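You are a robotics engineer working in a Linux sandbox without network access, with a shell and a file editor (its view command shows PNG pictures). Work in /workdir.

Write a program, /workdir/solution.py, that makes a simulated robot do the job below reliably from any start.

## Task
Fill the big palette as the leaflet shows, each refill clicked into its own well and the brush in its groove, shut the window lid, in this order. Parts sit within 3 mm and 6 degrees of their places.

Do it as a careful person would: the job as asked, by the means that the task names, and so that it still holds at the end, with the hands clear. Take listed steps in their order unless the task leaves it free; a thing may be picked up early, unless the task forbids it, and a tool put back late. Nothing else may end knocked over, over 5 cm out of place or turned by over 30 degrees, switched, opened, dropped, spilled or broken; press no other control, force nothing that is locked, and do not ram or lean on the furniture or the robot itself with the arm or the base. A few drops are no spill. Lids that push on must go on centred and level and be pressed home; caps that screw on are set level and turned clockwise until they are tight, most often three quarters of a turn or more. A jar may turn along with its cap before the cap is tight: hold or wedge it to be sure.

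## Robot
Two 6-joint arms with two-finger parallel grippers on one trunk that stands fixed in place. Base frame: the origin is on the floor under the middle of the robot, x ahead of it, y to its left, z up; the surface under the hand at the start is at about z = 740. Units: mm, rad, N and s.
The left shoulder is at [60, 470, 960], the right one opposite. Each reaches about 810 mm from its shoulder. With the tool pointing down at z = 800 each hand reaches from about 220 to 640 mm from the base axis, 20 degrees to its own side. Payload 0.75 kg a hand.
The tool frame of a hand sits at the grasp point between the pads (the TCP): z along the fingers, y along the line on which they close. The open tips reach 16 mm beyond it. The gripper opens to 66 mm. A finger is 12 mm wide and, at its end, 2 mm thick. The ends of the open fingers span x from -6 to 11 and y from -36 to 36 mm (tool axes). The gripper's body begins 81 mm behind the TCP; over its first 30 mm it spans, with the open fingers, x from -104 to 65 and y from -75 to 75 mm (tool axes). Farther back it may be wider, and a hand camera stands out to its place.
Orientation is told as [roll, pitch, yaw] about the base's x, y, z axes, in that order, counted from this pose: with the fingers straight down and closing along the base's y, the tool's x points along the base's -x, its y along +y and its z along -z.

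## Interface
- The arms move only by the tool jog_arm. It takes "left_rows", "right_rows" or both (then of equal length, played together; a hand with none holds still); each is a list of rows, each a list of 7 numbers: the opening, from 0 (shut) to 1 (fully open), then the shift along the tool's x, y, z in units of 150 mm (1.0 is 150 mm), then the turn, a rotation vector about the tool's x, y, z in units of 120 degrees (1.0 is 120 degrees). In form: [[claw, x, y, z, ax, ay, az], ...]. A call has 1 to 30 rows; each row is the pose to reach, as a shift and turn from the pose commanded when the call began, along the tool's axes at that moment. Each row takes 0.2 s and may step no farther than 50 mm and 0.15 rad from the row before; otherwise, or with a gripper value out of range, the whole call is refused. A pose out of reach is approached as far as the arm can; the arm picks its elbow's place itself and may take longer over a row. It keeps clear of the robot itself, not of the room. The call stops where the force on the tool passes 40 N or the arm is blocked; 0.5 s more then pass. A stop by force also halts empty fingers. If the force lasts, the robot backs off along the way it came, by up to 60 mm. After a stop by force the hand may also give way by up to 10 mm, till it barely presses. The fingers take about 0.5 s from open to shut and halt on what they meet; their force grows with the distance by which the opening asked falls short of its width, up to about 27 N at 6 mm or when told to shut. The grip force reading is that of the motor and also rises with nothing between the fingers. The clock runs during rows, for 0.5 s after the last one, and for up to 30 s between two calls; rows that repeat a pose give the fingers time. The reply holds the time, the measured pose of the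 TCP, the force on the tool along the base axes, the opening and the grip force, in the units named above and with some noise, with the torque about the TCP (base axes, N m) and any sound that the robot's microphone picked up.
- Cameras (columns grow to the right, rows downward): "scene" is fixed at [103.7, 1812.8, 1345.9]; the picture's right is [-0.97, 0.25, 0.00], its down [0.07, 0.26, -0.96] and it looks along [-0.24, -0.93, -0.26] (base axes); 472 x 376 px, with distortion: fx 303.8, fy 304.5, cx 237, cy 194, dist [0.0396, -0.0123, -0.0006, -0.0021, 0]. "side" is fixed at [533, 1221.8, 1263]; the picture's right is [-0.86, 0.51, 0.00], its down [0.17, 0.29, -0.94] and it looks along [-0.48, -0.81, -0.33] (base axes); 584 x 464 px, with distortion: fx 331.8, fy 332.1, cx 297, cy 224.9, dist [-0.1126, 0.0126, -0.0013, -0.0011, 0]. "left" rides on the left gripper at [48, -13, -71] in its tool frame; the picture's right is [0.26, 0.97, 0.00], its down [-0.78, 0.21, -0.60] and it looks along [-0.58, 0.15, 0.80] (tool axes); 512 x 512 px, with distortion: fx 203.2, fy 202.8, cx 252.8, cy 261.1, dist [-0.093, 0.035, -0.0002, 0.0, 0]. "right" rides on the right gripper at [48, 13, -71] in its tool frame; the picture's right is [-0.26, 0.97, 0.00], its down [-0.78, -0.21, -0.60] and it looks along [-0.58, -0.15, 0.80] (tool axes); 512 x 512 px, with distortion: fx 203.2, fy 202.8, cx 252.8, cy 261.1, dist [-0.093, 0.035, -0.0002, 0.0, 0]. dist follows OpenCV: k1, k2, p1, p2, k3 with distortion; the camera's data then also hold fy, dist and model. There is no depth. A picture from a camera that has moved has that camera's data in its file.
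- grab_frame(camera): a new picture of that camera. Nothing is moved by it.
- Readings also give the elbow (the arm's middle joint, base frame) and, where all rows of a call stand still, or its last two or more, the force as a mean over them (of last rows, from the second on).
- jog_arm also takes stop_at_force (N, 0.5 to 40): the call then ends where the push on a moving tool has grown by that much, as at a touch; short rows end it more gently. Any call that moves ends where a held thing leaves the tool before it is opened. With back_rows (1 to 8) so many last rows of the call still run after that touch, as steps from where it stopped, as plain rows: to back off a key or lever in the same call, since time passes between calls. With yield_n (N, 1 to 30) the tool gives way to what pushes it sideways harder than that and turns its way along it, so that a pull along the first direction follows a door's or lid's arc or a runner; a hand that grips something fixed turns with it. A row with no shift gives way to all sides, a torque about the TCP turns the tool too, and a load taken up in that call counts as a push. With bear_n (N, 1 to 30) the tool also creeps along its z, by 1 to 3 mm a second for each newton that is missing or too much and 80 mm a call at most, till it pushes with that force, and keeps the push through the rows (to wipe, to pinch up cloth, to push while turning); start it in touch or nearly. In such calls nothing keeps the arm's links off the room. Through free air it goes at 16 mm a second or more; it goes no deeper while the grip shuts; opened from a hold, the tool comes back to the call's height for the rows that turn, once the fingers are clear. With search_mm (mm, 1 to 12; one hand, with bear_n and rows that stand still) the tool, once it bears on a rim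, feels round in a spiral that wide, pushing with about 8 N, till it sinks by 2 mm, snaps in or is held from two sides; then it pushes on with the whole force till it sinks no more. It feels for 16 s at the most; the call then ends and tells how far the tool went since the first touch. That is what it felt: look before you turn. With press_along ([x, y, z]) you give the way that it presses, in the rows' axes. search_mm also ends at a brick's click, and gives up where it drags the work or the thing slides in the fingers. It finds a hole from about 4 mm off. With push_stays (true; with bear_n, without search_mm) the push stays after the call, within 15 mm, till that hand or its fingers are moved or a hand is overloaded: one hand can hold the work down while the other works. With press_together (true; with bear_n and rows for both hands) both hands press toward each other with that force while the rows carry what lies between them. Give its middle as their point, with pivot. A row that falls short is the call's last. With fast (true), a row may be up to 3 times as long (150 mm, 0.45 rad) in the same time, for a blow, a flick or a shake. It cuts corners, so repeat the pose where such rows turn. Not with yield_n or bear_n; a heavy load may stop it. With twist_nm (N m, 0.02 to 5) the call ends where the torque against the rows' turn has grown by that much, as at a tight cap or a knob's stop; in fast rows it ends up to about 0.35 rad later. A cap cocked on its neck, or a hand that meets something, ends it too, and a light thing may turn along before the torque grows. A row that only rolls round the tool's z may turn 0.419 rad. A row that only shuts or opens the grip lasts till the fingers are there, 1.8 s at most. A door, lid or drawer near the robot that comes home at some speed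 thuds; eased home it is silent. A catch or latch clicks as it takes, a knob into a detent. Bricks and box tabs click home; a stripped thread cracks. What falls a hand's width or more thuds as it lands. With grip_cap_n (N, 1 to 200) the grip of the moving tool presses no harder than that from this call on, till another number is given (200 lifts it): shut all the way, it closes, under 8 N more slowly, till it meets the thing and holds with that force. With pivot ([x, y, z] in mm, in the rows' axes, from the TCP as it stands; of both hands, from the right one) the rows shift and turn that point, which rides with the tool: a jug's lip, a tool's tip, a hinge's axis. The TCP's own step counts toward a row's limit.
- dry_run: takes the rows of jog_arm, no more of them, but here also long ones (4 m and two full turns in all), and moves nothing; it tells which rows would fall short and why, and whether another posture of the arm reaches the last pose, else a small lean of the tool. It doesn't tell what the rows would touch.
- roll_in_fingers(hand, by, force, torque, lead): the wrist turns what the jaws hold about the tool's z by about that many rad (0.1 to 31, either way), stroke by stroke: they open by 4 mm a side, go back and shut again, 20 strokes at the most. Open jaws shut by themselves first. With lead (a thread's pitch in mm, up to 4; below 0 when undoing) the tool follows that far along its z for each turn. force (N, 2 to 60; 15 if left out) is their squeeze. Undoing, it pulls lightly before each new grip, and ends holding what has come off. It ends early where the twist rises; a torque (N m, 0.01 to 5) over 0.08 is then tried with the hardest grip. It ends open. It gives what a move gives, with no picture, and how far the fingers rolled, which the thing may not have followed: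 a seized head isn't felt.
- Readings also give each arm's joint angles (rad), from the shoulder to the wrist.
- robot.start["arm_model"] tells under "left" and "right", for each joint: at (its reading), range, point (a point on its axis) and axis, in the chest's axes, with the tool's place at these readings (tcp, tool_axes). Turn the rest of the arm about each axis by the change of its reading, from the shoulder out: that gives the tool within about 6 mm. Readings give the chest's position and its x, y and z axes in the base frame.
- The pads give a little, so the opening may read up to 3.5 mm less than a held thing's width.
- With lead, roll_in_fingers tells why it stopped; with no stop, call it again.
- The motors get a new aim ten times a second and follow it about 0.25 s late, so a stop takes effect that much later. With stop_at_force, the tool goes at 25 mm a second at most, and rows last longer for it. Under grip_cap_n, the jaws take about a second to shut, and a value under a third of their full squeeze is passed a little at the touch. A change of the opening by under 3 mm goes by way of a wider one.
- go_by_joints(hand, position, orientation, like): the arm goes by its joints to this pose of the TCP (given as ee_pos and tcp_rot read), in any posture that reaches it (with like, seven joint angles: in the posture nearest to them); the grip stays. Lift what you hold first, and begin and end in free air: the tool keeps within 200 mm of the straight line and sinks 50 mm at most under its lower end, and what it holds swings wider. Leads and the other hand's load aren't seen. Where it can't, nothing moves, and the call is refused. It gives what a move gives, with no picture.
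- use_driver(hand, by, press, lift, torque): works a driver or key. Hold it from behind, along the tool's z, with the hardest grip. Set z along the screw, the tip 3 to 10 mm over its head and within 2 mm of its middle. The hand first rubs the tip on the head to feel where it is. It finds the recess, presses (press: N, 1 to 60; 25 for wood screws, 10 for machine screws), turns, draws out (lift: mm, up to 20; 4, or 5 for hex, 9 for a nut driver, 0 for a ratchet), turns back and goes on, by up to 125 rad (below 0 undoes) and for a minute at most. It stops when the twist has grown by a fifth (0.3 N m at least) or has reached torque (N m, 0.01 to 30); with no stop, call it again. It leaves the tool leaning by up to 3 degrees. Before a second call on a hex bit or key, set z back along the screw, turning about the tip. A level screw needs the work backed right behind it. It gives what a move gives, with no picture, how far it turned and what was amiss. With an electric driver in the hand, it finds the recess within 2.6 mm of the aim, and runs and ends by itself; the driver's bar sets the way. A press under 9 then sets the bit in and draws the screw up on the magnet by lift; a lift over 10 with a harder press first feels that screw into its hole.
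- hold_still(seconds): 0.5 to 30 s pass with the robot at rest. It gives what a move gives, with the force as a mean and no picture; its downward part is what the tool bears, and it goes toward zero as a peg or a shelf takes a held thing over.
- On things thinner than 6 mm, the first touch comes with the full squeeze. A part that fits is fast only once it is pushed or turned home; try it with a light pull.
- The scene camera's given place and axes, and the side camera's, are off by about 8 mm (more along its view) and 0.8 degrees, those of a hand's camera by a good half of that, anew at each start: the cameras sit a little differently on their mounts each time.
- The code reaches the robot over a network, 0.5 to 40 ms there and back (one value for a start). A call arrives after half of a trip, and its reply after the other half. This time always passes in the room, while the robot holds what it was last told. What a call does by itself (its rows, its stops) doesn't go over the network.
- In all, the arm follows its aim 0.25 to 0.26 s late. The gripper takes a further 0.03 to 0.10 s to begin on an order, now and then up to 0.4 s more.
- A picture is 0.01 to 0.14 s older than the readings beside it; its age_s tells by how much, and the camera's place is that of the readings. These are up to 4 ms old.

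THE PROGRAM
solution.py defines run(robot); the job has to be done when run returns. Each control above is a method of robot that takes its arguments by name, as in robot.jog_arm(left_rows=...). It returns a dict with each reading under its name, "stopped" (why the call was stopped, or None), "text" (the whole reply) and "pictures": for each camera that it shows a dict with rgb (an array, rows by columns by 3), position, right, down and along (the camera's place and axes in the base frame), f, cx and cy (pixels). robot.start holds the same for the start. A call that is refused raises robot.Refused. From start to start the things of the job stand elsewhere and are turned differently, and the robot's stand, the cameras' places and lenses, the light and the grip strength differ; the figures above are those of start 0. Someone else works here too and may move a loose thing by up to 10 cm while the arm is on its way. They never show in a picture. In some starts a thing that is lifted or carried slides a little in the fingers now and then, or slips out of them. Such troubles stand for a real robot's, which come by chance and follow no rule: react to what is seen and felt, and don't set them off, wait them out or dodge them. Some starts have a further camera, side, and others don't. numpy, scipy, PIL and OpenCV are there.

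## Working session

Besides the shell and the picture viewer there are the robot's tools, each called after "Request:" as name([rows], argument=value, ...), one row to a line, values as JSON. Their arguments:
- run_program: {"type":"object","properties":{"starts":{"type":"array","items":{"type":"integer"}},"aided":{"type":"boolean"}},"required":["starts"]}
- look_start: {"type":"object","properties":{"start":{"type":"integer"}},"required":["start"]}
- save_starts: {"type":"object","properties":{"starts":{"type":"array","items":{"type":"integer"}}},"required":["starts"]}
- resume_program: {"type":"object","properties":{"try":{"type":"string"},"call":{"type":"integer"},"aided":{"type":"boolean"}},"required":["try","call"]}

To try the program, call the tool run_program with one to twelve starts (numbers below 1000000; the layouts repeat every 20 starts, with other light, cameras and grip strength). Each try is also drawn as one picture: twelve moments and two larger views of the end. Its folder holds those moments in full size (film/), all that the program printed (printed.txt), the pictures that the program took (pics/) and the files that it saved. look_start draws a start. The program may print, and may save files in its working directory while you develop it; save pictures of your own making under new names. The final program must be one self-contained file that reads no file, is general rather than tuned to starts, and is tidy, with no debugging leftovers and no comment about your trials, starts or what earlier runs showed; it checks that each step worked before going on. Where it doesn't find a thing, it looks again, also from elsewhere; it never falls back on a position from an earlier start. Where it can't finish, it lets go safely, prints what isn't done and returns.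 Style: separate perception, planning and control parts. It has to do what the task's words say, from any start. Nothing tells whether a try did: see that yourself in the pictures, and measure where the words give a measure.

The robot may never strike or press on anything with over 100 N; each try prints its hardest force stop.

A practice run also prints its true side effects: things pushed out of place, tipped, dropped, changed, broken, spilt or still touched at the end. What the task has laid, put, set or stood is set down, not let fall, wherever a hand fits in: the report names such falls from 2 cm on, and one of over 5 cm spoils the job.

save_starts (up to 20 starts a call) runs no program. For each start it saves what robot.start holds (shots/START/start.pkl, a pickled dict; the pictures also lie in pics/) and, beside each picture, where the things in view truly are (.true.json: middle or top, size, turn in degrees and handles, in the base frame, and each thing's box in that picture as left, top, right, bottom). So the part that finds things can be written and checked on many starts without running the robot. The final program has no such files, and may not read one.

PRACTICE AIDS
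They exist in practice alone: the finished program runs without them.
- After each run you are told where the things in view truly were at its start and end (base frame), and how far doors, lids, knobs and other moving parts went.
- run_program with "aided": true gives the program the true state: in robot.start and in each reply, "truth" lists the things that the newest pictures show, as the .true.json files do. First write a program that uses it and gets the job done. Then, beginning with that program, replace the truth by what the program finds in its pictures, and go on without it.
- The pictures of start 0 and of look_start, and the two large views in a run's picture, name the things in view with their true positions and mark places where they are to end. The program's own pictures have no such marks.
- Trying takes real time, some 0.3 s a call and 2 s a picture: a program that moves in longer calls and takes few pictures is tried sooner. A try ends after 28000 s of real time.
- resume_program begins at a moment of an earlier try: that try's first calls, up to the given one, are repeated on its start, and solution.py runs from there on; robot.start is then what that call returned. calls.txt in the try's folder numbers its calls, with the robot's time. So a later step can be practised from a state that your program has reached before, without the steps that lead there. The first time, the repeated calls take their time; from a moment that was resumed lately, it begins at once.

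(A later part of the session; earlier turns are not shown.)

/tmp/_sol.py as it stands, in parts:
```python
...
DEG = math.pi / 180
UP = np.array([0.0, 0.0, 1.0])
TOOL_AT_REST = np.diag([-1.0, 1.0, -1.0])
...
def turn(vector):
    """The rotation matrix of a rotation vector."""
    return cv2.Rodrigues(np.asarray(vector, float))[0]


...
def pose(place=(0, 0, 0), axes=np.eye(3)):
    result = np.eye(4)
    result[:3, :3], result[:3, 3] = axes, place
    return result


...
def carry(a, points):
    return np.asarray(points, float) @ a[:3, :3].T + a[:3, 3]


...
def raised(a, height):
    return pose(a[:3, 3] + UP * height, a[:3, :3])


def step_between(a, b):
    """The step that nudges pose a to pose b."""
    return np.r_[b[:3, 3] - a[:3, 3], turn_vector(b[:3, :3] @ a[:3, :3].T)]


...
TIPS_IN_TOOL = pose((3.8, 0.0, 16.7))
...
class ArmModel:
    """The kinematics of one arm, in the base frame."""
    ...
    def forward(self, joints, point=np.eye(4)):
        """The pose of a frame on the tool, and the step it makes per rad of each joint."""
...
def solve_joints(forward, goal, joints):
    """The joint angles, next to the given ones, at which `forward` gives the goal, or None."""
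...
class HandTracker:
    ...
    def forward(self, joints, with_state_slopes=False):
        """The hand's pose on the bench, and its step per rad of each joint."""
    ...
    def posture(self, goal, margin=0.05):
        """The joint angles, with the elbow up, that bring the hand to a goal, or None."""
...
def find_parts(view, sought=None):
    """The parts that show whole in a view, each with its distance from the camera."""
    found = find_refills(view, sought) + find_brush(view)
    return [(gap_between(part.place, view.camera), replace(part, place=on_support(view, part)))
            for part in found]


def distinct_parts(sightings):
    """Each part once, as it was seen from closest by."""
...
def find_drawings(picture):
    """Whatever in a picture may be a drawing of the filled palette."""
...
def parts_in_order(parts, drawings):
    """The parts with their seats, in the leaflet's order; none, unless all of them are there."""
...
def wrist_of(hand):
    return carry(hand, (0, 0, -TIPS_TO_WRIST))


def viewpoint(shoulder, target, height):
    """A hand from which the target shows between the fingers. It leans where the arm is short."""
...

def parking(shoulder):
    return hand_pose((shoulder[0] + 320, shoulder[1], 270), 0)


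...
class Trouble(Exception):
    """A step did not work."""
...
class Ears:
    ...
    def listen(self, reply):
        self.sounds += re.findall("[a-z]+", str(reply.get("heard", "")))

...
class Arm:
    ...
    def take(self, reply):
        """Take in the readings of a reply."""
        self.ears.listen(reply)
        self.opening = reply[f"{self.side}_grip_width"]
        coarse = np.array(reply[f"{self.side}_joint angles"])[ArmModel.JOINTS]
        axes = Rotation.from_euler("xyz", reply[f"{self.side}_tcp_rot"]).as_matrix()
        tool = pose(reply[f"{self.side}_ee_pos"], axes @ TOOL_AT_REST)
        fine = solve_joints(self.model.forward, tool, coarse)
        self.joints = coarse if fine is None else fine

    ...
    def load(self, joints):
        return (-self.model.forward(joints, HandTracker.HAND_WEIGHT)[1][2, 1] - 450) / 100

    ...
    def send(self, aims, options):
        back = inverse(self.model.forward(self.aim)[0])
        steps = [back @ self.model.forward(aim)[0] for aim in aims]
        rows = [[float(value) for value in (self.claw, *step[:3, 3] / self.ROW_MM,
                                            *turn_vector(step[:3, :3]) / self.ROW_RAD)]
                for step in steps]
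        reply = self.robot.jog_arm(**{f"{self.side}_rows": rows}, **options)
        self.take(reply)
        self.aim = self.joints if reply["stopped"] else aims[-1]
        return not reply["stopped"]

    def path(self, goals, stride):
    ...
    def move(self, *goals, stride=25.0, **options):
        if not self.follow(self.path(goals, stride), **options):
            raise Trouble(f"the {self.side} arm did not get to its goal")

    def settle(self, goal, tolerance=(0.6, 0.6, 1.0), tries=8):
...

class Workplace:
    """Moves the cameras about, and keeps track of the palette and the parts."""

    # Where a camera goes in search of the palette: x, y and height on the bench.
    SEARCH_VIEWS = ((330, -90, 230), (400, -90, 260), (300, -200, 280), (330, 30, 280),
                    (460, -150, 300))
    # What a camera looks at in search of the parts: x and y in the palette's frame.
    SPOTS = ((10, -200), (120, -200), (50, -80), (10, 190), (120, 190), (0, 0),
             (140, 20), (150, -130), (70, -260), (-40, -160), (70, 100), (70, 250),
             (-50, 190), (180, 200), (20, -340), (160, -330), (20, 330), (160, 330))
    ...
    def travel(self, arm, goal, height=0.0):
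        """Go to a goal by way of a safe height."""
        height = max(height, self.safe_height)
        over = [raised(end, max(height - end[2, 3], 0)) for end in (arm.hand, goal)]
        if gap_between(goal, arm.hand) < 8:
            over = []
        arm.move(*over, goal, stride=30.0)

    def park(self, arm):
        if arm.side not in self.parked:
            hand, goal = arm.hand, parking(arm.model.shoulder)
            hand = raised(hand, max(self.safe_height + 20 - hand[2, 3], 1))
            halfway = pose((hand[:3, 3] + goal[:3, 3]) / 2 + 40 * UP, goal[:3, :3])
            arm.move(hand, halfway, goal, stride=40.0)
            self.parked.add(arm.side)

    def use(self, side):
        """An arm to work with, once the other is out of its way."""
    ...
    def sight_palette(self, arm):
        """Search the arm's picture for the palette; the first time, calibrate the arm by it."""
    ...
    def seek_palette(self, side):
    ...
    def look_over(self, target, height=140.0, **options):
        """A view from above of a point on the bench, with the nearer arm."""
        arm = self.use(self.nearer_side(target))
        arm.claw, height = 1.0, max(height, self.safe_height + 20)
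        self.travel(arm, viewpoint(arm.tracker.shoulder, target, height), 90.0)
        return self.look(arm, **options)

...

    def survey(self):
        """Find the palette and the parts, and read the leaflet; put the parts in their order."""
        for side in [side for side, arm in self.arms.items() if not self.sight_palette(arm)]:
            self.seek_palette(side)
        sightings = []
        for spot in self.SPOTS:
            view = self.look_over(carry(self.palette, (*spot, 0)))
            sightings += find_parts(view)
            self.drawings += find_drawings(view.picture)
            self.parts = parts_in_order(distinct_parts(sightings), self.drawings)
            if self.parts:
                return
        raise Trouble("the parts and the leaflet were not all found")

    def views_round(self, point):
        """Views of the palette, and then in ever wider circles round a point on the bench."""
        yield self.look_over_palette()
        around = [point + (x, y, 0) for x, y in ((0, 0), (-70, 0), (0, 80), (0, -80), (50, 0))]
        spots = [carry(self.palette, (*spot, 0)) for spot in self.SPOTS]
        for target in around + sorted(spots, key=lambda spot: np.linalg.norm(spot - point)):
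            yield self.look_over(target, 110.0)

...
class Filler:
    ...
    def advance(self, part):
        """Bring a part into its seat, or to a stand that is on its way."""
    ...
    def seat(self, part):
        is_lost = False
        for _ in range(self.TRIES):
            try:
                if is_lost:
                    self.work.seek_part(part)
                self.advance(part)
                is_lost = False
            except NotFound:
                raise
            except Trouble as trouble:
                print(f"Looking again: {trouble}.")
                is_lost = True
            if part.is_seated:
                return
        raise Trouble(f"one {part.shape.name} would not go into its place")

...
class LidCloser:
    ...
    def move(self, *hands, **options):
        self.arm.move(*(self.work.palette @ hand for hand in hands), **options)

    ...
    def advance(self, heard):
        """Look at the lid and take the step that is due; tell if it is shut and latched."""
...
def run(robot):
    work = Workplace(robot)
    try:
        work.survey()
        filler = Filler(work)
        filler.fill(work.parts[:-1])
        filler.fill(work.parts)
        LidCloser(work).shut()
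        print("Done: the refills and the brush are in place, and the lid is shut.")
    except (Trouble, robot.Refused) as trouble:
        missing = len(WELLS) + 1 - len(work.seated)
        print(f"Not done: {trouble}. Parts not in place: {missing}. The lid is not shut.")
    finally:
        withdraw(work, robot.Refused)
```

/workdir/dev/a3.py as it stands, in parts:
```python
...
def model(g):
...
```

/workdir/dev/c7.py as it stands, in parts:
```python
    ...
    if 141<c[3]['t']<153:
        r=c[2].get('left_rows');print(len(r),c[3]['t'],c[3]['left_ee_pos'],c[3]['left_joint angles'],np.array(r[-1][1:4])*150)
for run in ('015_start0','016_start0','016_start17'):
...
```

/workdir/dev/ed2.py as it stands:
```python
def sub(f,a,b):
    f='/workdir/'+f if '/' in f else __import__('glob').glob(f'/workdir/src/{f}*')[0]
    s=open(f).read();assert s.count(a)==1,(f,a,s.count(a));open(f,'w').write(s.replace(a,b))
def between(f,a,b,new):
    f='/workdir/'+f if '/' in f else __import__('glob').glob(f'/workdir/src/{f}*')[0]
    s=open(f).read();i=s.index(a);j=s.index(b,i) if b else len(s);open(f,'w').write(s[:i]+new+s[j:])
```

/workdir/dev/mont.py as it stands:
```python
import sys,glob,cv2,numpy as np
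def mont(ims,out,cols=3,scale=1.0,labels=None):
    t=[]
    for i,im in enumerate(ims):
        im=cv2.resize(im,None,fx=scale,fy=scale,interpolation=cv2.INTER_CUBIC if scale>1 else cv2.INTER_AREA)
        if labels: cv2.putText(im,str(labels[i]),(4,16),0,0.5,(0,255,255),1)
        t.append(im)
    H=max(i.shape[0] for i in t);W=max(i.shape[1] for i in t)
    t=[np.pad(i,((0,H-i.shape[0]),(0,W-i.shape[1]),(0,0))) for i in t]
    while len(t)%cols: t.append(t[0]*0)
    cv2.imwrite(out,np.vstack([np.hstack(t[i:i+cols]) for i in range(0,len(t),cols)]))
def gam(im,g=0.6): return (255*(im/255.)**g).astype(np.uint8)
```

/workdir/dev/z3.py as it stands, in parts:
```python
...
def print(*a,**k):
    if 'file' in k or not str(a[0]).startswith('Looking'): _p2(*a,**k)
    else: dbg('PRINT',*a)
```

```bash
cd /workdir/dev && cat > g4.py <<'E'
import pickle,glob,numpy as np
np.set_printoptions(precision=2,suppress=True,linewidth=200)
N=sorted((int(p.split('/')[-2]) for p in glob.glob('/workdir/shots/*/start.pkl')),key=lambda n:(n%20,n))
for n in N:
    s=pickle.load(open(f'/workdir/shots/{n}/start.pkl','rb'))
    print(n,*[(np.round(s[k+'_ee_pos']).astype(int).tolist(),s[k+'_joint angles'][3]) for k in('left','right')])
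E
python g4.py
```

```text
0 ([348, 59, 1001], 0.972) ([399, -311, 1034], 1.578)
300 ([285, 49, 1050], 0.958) ([318, -271, 1077], 1.627)
1 ([352, 12, 1000], 0.51) ([334, -326, 1064], 1.73)
301 ([286, 45, 1055], 0.908) ([324, -264, 1114], 1.454)
2 ([338, 101, 1002], 1.239) ([327, -261, 1119], 1.419)
302 ([349, 52, 1001], 0.92) ([375, -256, 1056], 1.48)
3 ([349, 49, 1001], 0.895) ([325, -264, 1108], 1.477)
303 ([284, 56, 1049], 1.009) ([359, -214, 1049], 1.447)
4 ([289, 8, 1052], 0.548) ([386, -344, 1073], 1.552)
204 ([289, 1, 1060], 0.251) ([350, -290, 1100], 1.482)
304 ([288, 1, 1001], 0.794) ([390, -301, 1037], 1.58)
5 ([349, 47, 1001], 0.881) ([353, -224, 1040], 1.522)
305 ([343, 80, 1001], 1.114) ([295, -196, 1127], 1.29)
6 ([344, 75, 1001], 1.084) ([386, -313, 1058], 1.557)
306 ([342, 85, 1001], 1.141) ([454, -382, 1043], 1.421)
7 ([288, -15, 1000], 0.627) ([313, -370, 1097], 1.737)
207 ([288, -11, 1000], 0.674) ([298, -335, 1113], 1.67)
307 ([353, 9, 1004], 0.475) ([402, -350, 1059], 1.548)
8 ([287, -18, 1000], 0.599) ([318, -321, 1130], 1.524)
48 ([285, -33, 1000], 0.265) ([317, -422, 1131], 1.635)
308 ([288, -1, 1001], 0.782) ([306, -379, 1048], 1.934)
9 ([339, 100, 1002], 1.227) ([360, -212, 1041], 1.461)
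209 ([278, 82, 1077], 1.068) ([347, -233, 1084], 1.415)
309 ([346, 69, 1001], 1.035) ([296, -195, 1120], 1.318)
10 ([351, 35, 1000], 0.778) ([302, -186, 1110], 1.311)
310 ([345, 76, 1001], 1.084) ([393, -260, 1029], 1.504)
11 ([282, 61, 1076], 0.923) ([358, -260, 1027], 1.641)
311 ([288, 26, 1060], 0.709) ([349, -230, 1056], 1.503)
12 ([345, 77, 1022], 1.014) ([402, -332, 1073], 1.47)
312 ([347, 65, 1001], 1.011) ([348, -232, 1066], 1.482)
13 ([345, 74, 1001], 1.075) ([432, -346, 1037], 1.492)
313 ([349, 46, 1001], 0.869) ([345, -236, 1073], 1.473)
14 ([350, 48, 1001], 0.89) ([340, -243, 1041], 1.613)
314 ([286, 44, 1047], 0.937) ([364, -255, 1071], 1.463)
15 ([352, 17, 1000], 0.586) ([328, -357, 1115], 1.607)
315 ([352, 20, 1000], 0.625) ([347, -424, 1066], 1.785)
16 ([288, 27, 1054], 0.749) ([433, -305, 1026], 1.454)
316 ([287, 32, 1049], 0.831) ([343, -240, 1092], 1.421)
17 ([350, 44, 1001], 0.859) ([372, -287, 1058], 1.555)
317 ([282, 64, 1067], 0.988) ([307, -284, 1102], 1.597)
18 ([343, 80, 1002], 1.115) ([351, -227, 1063], 1.464)
318 ([283, 56, 1077], 0.876) ([274, -224, 1133], 1.412)
19 ([287, 35, 1055], 0.824) ([341, -243, 1103], 1.391)
319 ([285, 49, 1066], 0.874) ([380, -295, 1030], 1.63)
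```

```bash
cd /workdir/dev && python - <<'E'
from ed2 import *
sub('60','''def parking(shoulder):''','''def waypoint(tracker, hand, height):
    """The pose raised to at least a height, and drawn toward the shoulder till it is in reach."""
    hand = raised(hand, max(height - hand[2, 3], 0))
    inward = (tracker.shoulder - wrist_of(hand)) * (1, 1, 0)
    drawn = (pose(share * inward) @ hand for share in np.arange(0, 0.3, 0.02))
    return next((place for place in drawn if tracker.posture(place, margin=0.0) is not None), hand)


def parking(shoulder):''')
sub('80','''        over = [raised(end, max(height - end[2, 3], 0)) for end in (arm.hand, goal)]
''','''        over = [waypoint(arm.tracker, end, height) for end in (arm.hand, goal)]
''')
sub('80','''            hand, goal = arm.hand, parking(arm.model.shoulder)
            hand = raised(hand, max(self.safe_height + 20 - hand[2, 3], 1))
            halfway = pose((hand[:3, 3] + goal[:3, 3]) / 2 + 40 * UP, goal[:3, :3])
            arm.move(hand, halfway, goal, stride=40.0)
''','''            goal = parking(arm.model.shoulder)
            clear = waypoint(arm.tracker, arm.hand, self.safe_height + 20)
            halfway = pose((clear[:3, 3] + goal[:3, 3]) / 2 + 40 * UP, goal[:3, :3])
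            arm.move(clear, waypoint(arm.tracker, halfway, 0.0), goal, stride=40.0)
''')
sub('70','''        self.ears.listen(reply)
        self.opening = reply[f"{self.side}_grip_width"]
''','''        self.ears.listen(reply)
        self.opening, self.stopped = reply[f"{self.side}_grip_width"], reply.get("stopped")
''')
sub('70','''        self.aim = self.joints if reply["stopped"] else aims[-1]
        return not reply["stopped"]
''','''        self.aim = self.joints if self.stopped else aims[-1]
        return not self.stopped
''')
sub('70','''            raise Trouble(f"the {self.side} arm did not get to its goal")
''','''            raise Trouble(self.stopped or f"the {self.side} arm did not get to its goal")
''')
between('80','    def survey(self):','    def views_round','''    def survey(self):
        """Find the palette and the parts, and read the leaflet; put the parts in their order."""
        for side in [side for side, arm in self.arms.items() if not self.sight_palette(arm)]:
            self.seek_palette(side)
        sightings = []
        for spot in self.SPOTS:
            view = self.look_over(carry(self.palette, (*spot, 0)))
            sightings += find_parts(view)
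            self.drawings += find_drawings(view.picture)
            self.parts = parts_in_order(distinct_parts(sightings), self.drawings)
            if self.parts:
                return True
        raise Trouble("the parts and the leaflet were not all found")

''')
sub('80','''class Workplace:
''','''def persist(step, tries, failure):
    """Repeat a step, also after a trouble, until it tells that its work is done."""
    for _ in range(tries):
        try:
            if step():
                return
        except Trouble as trouble:
            print(f"Looking again: {trouble}.")
    raise Trouble(failure)


class Workplace:
''')
between('80','''        for _ in range(self.TRIES):
            try:
                if self.advance(heard):''',None,'''        persist(lambda: self.advance(heard), self.TRIES, "the lid would not shut")
''')
sub('90','        work.survey()\n','        persist(work.survey, 3, "the things of the job were not all found")\n')
E
cat > g5.py <<'E'
"""First moves on a kinematic stand-in robot, from saved and from extreme start postures."""
from lib import *
import copy,random
class Kin:
    class Refused(Exception): pass
    def __init__(s,start): s.start=start;s.M={k:ArmModel(start,k) for k in('left','right')};s.q={k:np.array(start[k+'_joint angles'])[ArmModel.JOINTS] for k in s.M};s.T={k:s.M[k].forward(s.q[k])[0] for k in s.M};s.worst=0;s.low=1e9
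    def reply(s):
        d={'stopped':None}
        for k in s.M:
            T=s.M[k].forward(s.q[k])[0];d[k+'_ee_pos']=T[:3,3];d[k+'_tcp_rot']=Rotation.from_matrix(T[:3,:3]@TOOL_AT_REST).as_euler('xyz');d[k+'_joint angles']=np.insert(s.q[k],2,0);d[k+'_grip_width']=66
        return d
    def jog_arm(s,**kw):
        k=[x for x in kw if 'rows' in x][0][:-5];T0=s.T[k];last=T0
        for r in kw[k+'_rows']:
            T=T0@pose(np.multiply(r[1:4],150),turn(np.multiply(r[4:],120*DEG)));st=step_between(last,T);last=T
            if np.linalg.norm(st[:3])>50 or np.linalg.norm(st[3:])>0.15: raise s.Refused
            g=s.q[k].copy();g[2]=max(g[2],0.4);q=solve_joints(s.M[k].forward,T,g)
            if q is not None: s.q[k]=q
            else: s.worst+=1
            s.low=min(s.low,T[2,3])
        s.T[k]=last;return s.reply()
st=pickle.load(open('/workdir/shots/204/start.pkl','rb'));M=ArmModel(st,'left')
print([(e,round(np.linalg.norm(wrist_of(M.forward(np.array([0,.5,e,0,1,0]),TIPS_IN_TOOL)[0])-M.points[1]),1)) for e in(0.03,.1,.15,.2,.25,.3,.4,.5,.6)])
cases=[(p.split('/')[-2],pickle.load(open(p,'rb'))) for p in sorted(glob.glob('/workdir/shots/*/start.pkl'))]
for e in(0.04,0.1,0.15,0.18,0.2,0.22,0.3):
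    c=copy.copy(st);q=list(c['left_joint angles']);q[5]+=q[3]-e;q[5]=min(q[5],2.19);q[3]=e;c['left_joint angles']=q;k=Kin(c);c.update(k.reply());cases.append((f'e{e}',c))
bad=0
for n,c in cases:
    for mode in('park','seek'):
        r=Kin(c);w=Workplace(r)
        try:
            if mode=='park': w.look=lambda *a,**k:0;w.look_over((320,-260,0));w.look_over((320,130,0))
            else: a=w.use('left');w.travel(a,viewpoint(a.tracker.shoulder,(330,-90),230),100.)
            if r.worst or n[0]=='e': print(n,mode,'ok; rows unreachable',r.worst,'lowest %.0f'%r.low)
        except (Trouble,Kin.Refused) as t: print(n,mode,repr(t));bad+=1
print(len(cases),bad)
E
python g5.py
```

```text
[(0.03, np.float64(600.5)), (0.1, np.float64(601.8)), (0.15, np.float64(602.3)), (0.2, np.float64(602.4)), (0.25, np.float64(602.1)), (0.3, np.float64(601.5)), (0.4, np.float64(599.1)), (0.5, np.float64(595.2)), (0.6, np.float64(589.8))]
e0.04 park ok; rows unreachable 0 lowest 908
e0.04 seek ok; rows unreachable 0 lowest 998
e0.1 park ok; rows unreachable 0 lowest 908
e0.1 seek ok; rows unreachable 0 lowest 998
e0.15 park ok; rows unreachable 0 lowest 908
e0.15 seek ok; rows unreachable 0 lowest 998
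e0.18 park ok; rows unreachable 0 lowest 908
e0.18 seek ok; rows unreachable 0 lowest 998
e0.2 park ok; rows unreachable 0 lowest 908
e0.2 seek ok; rows unreachable 0 lowest 998
e0.22 park ok; rows unreachable 0 lowest 908
e0.22 seek ok; rows unreachable 0 lowest 998
e0.3 park ok; rows unreachable 0 lowest 908
e0.3 seek ok; rows unreachable 0 lowest 998
51 0
```

```bash
cd /workdir && cp solution.py dev/solution_run031.py && cat src/*.py > solution.py && wc solution.py && awk 'length>100' solution.py | wc -l && python3 -c "import ast;ast.parse(open('solution.py').read());print('ok')" && diff dev/solution_run031.py solution.py
```

```text
 1989 10665 91940 solution.py
0
ok
1099a1100,1107
> def waypoint(tracker, hand, height):
>     """The pose raised to at least a height, and drawn toward the shoulder till it is in reach."""
>     hand = raised(hand, max(height - hand[2, 3], 0))
>     inward = (tracker.shoulder - wrist_of(hand)) * (1, 1, 0)
>     drawn = (pose(share * inward) @ hand for share in np.arange(0, 0.3, 0.02))
>     return next((place for place in drawn if tracker.posture(place, margin=0.0) is not None), hand)
> 
> 
1331c1339
<         self.opening = reply[f"{self.side}_grip_width"]
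---
>         self.opening, self.stopped = reply[f"{self.side}_grip_width"], reply.get("stopped")
1372,1373c1380,1381
<         self.aim = self.joints if reply["stopped"] else aims[-1]
<         return not reply["stopped"]
---
>         self.aim = self.joints if self.stopped else aims[-1]
>         return not self.stopped
1415c1423
<             raise Trouble(f"the {self.side} arm did not get to its goal")
---
>             raise Trouble(self.stopped or f"the {self.side} arm did not get to its goal")
1457a1466,1476
> def persist(step, tries, failure):
>     """Repeat a step, also after a trouble, until it tells that its work is done."""
>     for _ in range(tries):
>         try:
>             if step():
>                 return
>         except Trouble as trouble:
>             print(f"Looking again: {trouble}.")
>     raise Trouble(failure)
> 
> 
1485c1504
<         over = [raised(end, max(height - end[2, 3], 0)) for end in (arm.hand, goal)]
---
>         over = [waypoint(arm.tracker, end, height) for end in (arm.hand, goal)]
1492,1495c1511,1514
<             hand, goal = arm.hand, parking(arm.model.shoulder)
<             hand = raised(hand, max(self.safe_height + 20 - hand[2, 3], 1))
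<             halfway = pose((hand[:3, 3] + goal[:3, 3]) / 2 + 40 * UP, goal[:3, :3])
<             arm.move(hand, halfway, goal, stride=40.0)
---
>             goal = parking(arm.model.shoulder)
>             clear = waypoint(arm.tracker, arm.hand, self.safe_height + 20)
>             halfway = pose((clear[:3, 3] + goal[:3, 3]) / 2 + 40 * UP, goal[:3, :3])
>             arm.move(clear, waypoint(arm.tracker, halfway, 0.0), goal, stride=40.0)
1594c1613
<                 return
---
>                 return True
1943,1949c1962
<         for _ in range(self.TRIES):
<             try:
<                 if self.advance(heard):
<                     return
<             except Trouble as trouble:
<                 print(f"Looking again: {trouble}.")
<         raise Trouble("the lid would not shut")
---
>         persist(lambda: self.advance(heard), self.TRIES, "the lid would not shut")
1966c1979
<         work.survey()
---
>         persist(work.survey, 3, "the things of the job were not all found")
```

Request:
run_program(starts=[204,48,207,209])

```text
start 204: the program ran to its end; ended at 607 s after 428 calls; force stops 0; side effects: none; picture: runs/034_start204/film.png
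truly, at the start (base frame, mm): pink eye brush middle [375.0, -380.0, 761.0], turned 0.0 degrees; pearl highlighter refill middle [375.0, 122.0, 759.0], turned -90.0 degrees; gold highlighter refill middle [285.0, 55.0, 759.0], turned -90.0 degrees; copper highlighter refill middle [465.0, 122.0, 759.0], turned -90.0 degrees; rose highlighter refill middle [465.0, 55.0, 759.0], turned -90.0 degrees; lilac highlighter refill middle [285.0, 122.0, 759.0], turned -90.0 degrees; bronze highlighter refill middle [375.0, 55.0, 759.0], turned -90.0 degrees; ivory eyeshadow refill middle [375.0, -322.0, 759.0], turned 90.0 degrees; peach eyeshadow refill middle [409.0, -262.0, 759.0], turned 90.0 degrees; cherry eyeshadow refill middle [443.0, -322.0, 759.0], turned 90.0 degrees; plum eyeshadow refill middle [273.0, -262.0, 759.0], turned 90.0 degrees; navy eyeshadow refill middle [307.0, -322.0, 759.0], turned 90.0 degrees; moss eyeshadow refill middle [477.0, -262.0, 759.0], turned 90.0 degrees; charcoal eyeshadow refill middle [341.0, -262.0, 759.0], turned 90.0 degrees; window lid middle [445.0, -110.0, 750.0], turned to 180.0 degrees (shut 0.0, open 180.0); big refill palette middle [307.0, -110.0, 754.0], turned -90.0 degrees
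truly, at the end (base frame, mm): pink eye brush middle [308.0, -112.0, 758.0], turned -93.0 degrees; pearl highlighter refill middle [266.0, -23.0, 758.0], turned -93.0 degrees; gold highlighter refill middle [265.0, -57.0, 758.0], turned -93.0 degrees; copper highlighter refill middle [263.0, -92.0, 758.0], turned -93.0 degrees; rose highlighter refill middle [261.0, -127.0, 758.0], turned -92.0 degrees; lilac highlighter refill middle [260.0, -162.0, 758.0], turned -92.0 degrees; bronze highlighter refill middle [258.0, -197.0, 758.0], turned -93.0 degrees; ivory eyeshadow refill middle [349.0, -22.0, 758.0], turned 87.0 degrees; peach eyeshadow refill middle [347.0, -52.0, 758.0], turned 87.0 degrees; cherry eyeshadow refill middle [346.0, -83.0, 758.0], turned 88.0 degrees; plum eyeshadow refill middle [345.0, -113.0, 758.0], turned 87.0 degrees; navy eyeshadow refill middle [343.0, -144.0, 758.0], turned 88.0 degrees; moss eyeshadow refill middle [342.0, -175.0, 758.0], turned 88.0 degrees; charcoal eyeshadow refill middle [340.0, -205.0, 758.0], turned 87.0 degrees; window lid middle [297.0, -111.0, 766.0], turned to -0.0 degrees (shut 0.0, open 180.0); white wash cloth middle [505.0, -542.0, 759.0]
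truly, parts that move: window lid turns from 0 (shut) to 180 (open) degrees: 180 at the start, -0 to 180 on the way, -0 at the end
Done: the refills and the brush are in place, and the lid is shut.

start 48: the program ran to its end; ended at 666 s after 457 calls; force stops 0; side effects: none; picture: runs/034_start48/film.png
truly, at the start (base frame, mm): pink eye brush middle [375.0, -430.0, 761.0], turned 0.0 degrees; pearl highlighter refill middle [375.0, 72.0, 759.0], turned -90.0 degrees; gold highlighter refill middle [285.0, 5.0, 759.0], turned -90.0 degrees; copper highlighter refill middle [465.0, 72.0, 759.0], turned -90.0 degrees; rose highlighter refill middle [465.0, 5.0, 759.0], turned -90.0 degrees; lilac highlighter refill middle [285.0, 72.0, 759.0], turned -90.0 degrees; bronze highlighter refill middle [375.0, 5.0, 759.0], turned -90.0 degrees; ivory eyeshadow refill middle [375.0, -372.0, 759.0], turned 90.0 degrees; peach eyeshadow refill middle [409.0, -312.0, 759.0], turned 90.0 degrees; cherry eyeshadow refill middle [443.0, -372.0, 759.0], turned 90.0 degrees; plum eyeshadow refill middle [273.0, -312.0, 759.0], turned 90.0 degrees; navy eyeshadow refill middle [307.0, -372.0, 759.0], turned 90.0 degrees; moss eyeshadow refill middle [477.0, -312.0, 759.0], turned 90.0 degrees; charcoal eyeshadow refill middle [341.0, -312.0, 759.0], turned 90.0 degrees; window lid middle [445.0, -160.0, 750.0], turned to 180.0 degrees (shut 0.0, open 180.0); big refill palette middle [307.0, -160.0, 754.0], turned -90.0 degrees
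truly, at the end (base frame, mm): pink eye brush middle [317.0, -161.0, 758.0], turned -90.0 degrees; pearl highlighter refill middle [270.0, -73.0, 758.0], turned -90.0 degrees; gold highlighter refill middle [270.0, -107.0, 758.0], turned -90.0 degrees; copper highlighter refill middle [270.0, -142.0, 758.0], turned -90.0 degrees; rose highlighter refill middle [270.0, -177.0, 758.0], turned -90.0 degrees; lilac highlighter refill middle [270.0, -212.0, 758.0], turned -90.0 degrees; bronze highlighter refill middle [270.0, -247.0, 758.0], turned -90.0 degrees; ivory eyeshadow refill middle [352.0, -68.0, 758.0], turned 90.0 degrees; peach eyeshadow refill middle [353.0, -98.0, 758.0], turned 90.0 degrees; cherry eyeshadow refill middle [353.0, -129.0, 758.0], turned 90.0 degrees; plum eyeshadow refill middle [353.0, -159.0, 758.0], turned 91.0 degrees; navy eyeshadow refill middle [353.0, -190.0, 758.0], turned 91.0 degrees; moss eyeshadow refill middle [353.0, -221.0, 758.0], turned 92.0 degrees; charcoal eyeshadow refill middle [353.0, -251.0, 758.0], turned 90.0 degrees; window lid middle [306.0, -160.0, 766.0], turned to -0.0 degrees (shut 0.0, open 180.0); white wash cloth middle [505.0, -592.0, 759.0]
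truly, parts that move: window lid turns from 0 (shut) to 180 (open) degrees: 180 at the start, -0 to 180 on the way, -0 at the end
Looking again: stopped in row 11 (right hand): the held thing left the tool; the commanded pose is now the measured one.
Done: the refills and the brush are in place, and the lid is shut.

start 207: the program ran to its end; ended at 676 s after 477 calls; force stops 0; side effects: none; picture: runs/034_start207/film.png
truly, at the start (base frame, mm): pink eye brush middle [425.0, -430.0, 761.0], turned 0.0 degrees; pearl highlighter refill middle [425.0, 72.0, 759.0], turned -90.0 degrees; gold highlighter refill middle [335.0, 5.0, 759.0], turned -90.0 degrees; copper highlighter refill middle [515.0, 72.0, 759.0], turned -90.0 degrees; rose highlighter refill middle [515.0, 5.0, 759.0], turned -90.0 degrees; lilac highlighter refill middle [335.0, 72.0, 759.0], turned -90.0 degrees; bronze highlighter refill middle [425.0, 5.0, 759.0], turned -90.0 degrees; ivory eyeshadow refill middle [425.0, -372.0, 759.0], turned 90.0 degrees; peach eyeshadow refill middle [459.0, -312.0, 759.0], turned 90.0 degrees; cherry eyeshadow refill middle [493.0, -372.0, 759.0], turned 90.0 degrees; plum eyeshadow refill middle [323.0, -312.0, 759.0], turned 90.0 degrees; navy eyeshadow refill middle [357.0, -372.0, 759.0], turned 90.0 degrees; moss eyeshadow refill middle [527.0, -312.0, 759.0], turned 90.0 degrees; charcoal eyeshadow refill middle [391.0, -312.0, 759.0], turned 90.0 degrees; window lid middle [495.0, -160.0, 750.0], turned to 180.0 degrees (shut 0.0, open 180.0); big refill palette middle [357.0, -160.0, 754.0], turned -90.0 degrees
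truly, at the end (base frame, mm): pink eye brush middle [367.0, -159.0, 758.0], turned -91.0 degrees; pearl highlighter refill middle [321.0, -73.0, 758.0], turned -90.0 degrees; gold highlighter refill middle [321.0, -108.0, 758.0], turned -90.0 degrees; copper highlighter refill middle [320.0, -142.0, 758.0], turned -91.0 degrees; rose highlighter refill middle [320.0, -177.0, 758.0], turned -91.0 degrees; lilac highlighter refill middle [320.0, -212.0, 758.0], turned -91.0 degrees; bronze highlighter refill middle [319.0, -247.0, 758.0], turned -90.0 degrees; ivory eyeshadow refill middle [404.0, -69.0, 758.0], turned 90.0 degrees; peach eyeshadow refill middle [403.0, -99.0, 758.0], turned 89.0 degrees; cherry eyeshadow refill middle [403.0, -130.0, 758.0], turned 94.0 degrees; plum eyeshadow refill middle [403.0, -161.0, 758.0], turned 89.0 degrees; navy eyeshadow refill middle [402.0, -191.0, 758.0], turned 90.0 degrees; moss eyeshadow refill middle [402.0, -222.0, 758.0], turned 90.0 degrees; charcoal eyeshadow refill middle [402.0, -252.0, 758.0], turned 89.0 degrees; window lid middle [355.0, -160.0, 766.0], turned to -0.0 degrees (shut 0.0, open 180.0); white wash cloth middle [555.0, -592.0, 759.0]
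truly, parts that move: window lid turns from 0 (shut) to 180 (open) degrees: 180 at the start, -0 to 180 on the way, -0 at the end
Done: the refills and the brush are in place, and the lid is shut.

start 209: the program ran to its end; ended at 592 s after 411 calls; force stops 0; side effects: none; picture: runs/034_start209/film.png
truly, at the start (base frame, mm): pink eye brush middle [375.0, -330.0, 761.0], turned 0.0 degrees; pearl highlighter refill middle [375.0, 172.0, 759.0], turned -90.0 degrees; gold highlighter refill middle [285.0, 105.0, 759.0], turned -90.0 degrees; copper highlighter refill middle [465.0, 172.0, 759.0], turned -90.0 degrees; rose highlighter refill middle [465.0, 105.0, 759.0], turned -90.0 degrees; lilac highlighter refill middle [285.0, 172.0, 759.0], turned -90.0 degrees; bronze highlighter refill middle [375.0, 105.0, 759.0], turned -90.0 degrees; ivory eyeshadow refill middle [375.0, -272.0, 759.0], turned 90.0 degrees; peach eyeshadow refill middle [409.0, -212.0, 759.0], turned 90.0 degrees; cherry eyeshadow refill middle [443.0, -272.0, 759.0], turned 90.0 degrees; plum eyeshadow refill middle [273.0, -212.0, 759.0], turned 90.0 degrees; navy eyeshadow refill middle [307.0, -272.0, 759.0], turned 90.0 degrees; moss eyeshadow refill middle [477.0, -212.0, 759.0], turned 90.0 degrees; charcoal eyeshadow refill middle [341.0, -212.0, 759.0], turned 90.0 degrees; window lid middle [445.0, -60.0, 750.0], turned to 180.0 degrees (shut 0.0, open 180.0); big refill palette middle [307.0, -60.0, 754.0], turned -90.0 degrees
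truly, at the end (base frame, mm): pink eye brush middle [316.0, -61.0, 758.0], turned -91.0 degrees; pearl highlighter refill middle [270.0, 28.0, 758.0], turned -91.0 degrees; gold highlighter refill middle [269.0, -7.0, 758.0], turned -92.0 degrees; copper highlighter refill middle [268.0, -42.0, 758.0], turned -91.0 degrees; rose highlighter refill middle [267.0, -77.0, 758.0], turned -91.0 degrees; lilac highlighter refill middle [267.0, -112.0, 758.0], turned -91.0 degrees; bronze highlighter refill middle [266.0, -146.0, 758.0], turned -91.0 degrees; ivory eyeshadow refill middle [353.0, 30.0, 758.0], turned 88.0 degrees; peach eyeshadow refill middle [352.0, 0.0, 758.0], turned 89.0 degrees; cherry eyeshadow refill middle [351.0, -31.0, 758.0], turned 89.0 degrees; plum eyeshadow refill middle [350.0, -62.0, 758.0], turned 85.0 degrees; navy eyeshadow refill middle [350.0, -92.0, 758.0], turned 92.0 degrees; moss eyeshadow refill middle [349.0, -123.0, 758.0], turned 90.0 degrees; charcoal eyeshadow refill middle [348.0, -153.0, 758.0], turned 90.0 degrees; window lid middle [303.0, -60.0, 766.0], turned to -0.0 degrees (shut 0.0, open 180.0); white wash cloth middle [505.0, -492.0, 759.0]
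truly, parts that move: window lid turns from 0 (shut) to 180 (open) degrees: 180 at the start, -0 to 180 on the way, -0 at the end
Done: the refills and the brush are in place, and the lid is shut.
```

```bash
cd /workdir && cat src/*.py | diff - solution.py && echo same && ls runs | tail -8
```

```text
same
031_start215
031_start217
031_start218
031_start219
034_start204
034_start207
034_start209
034_start48
```

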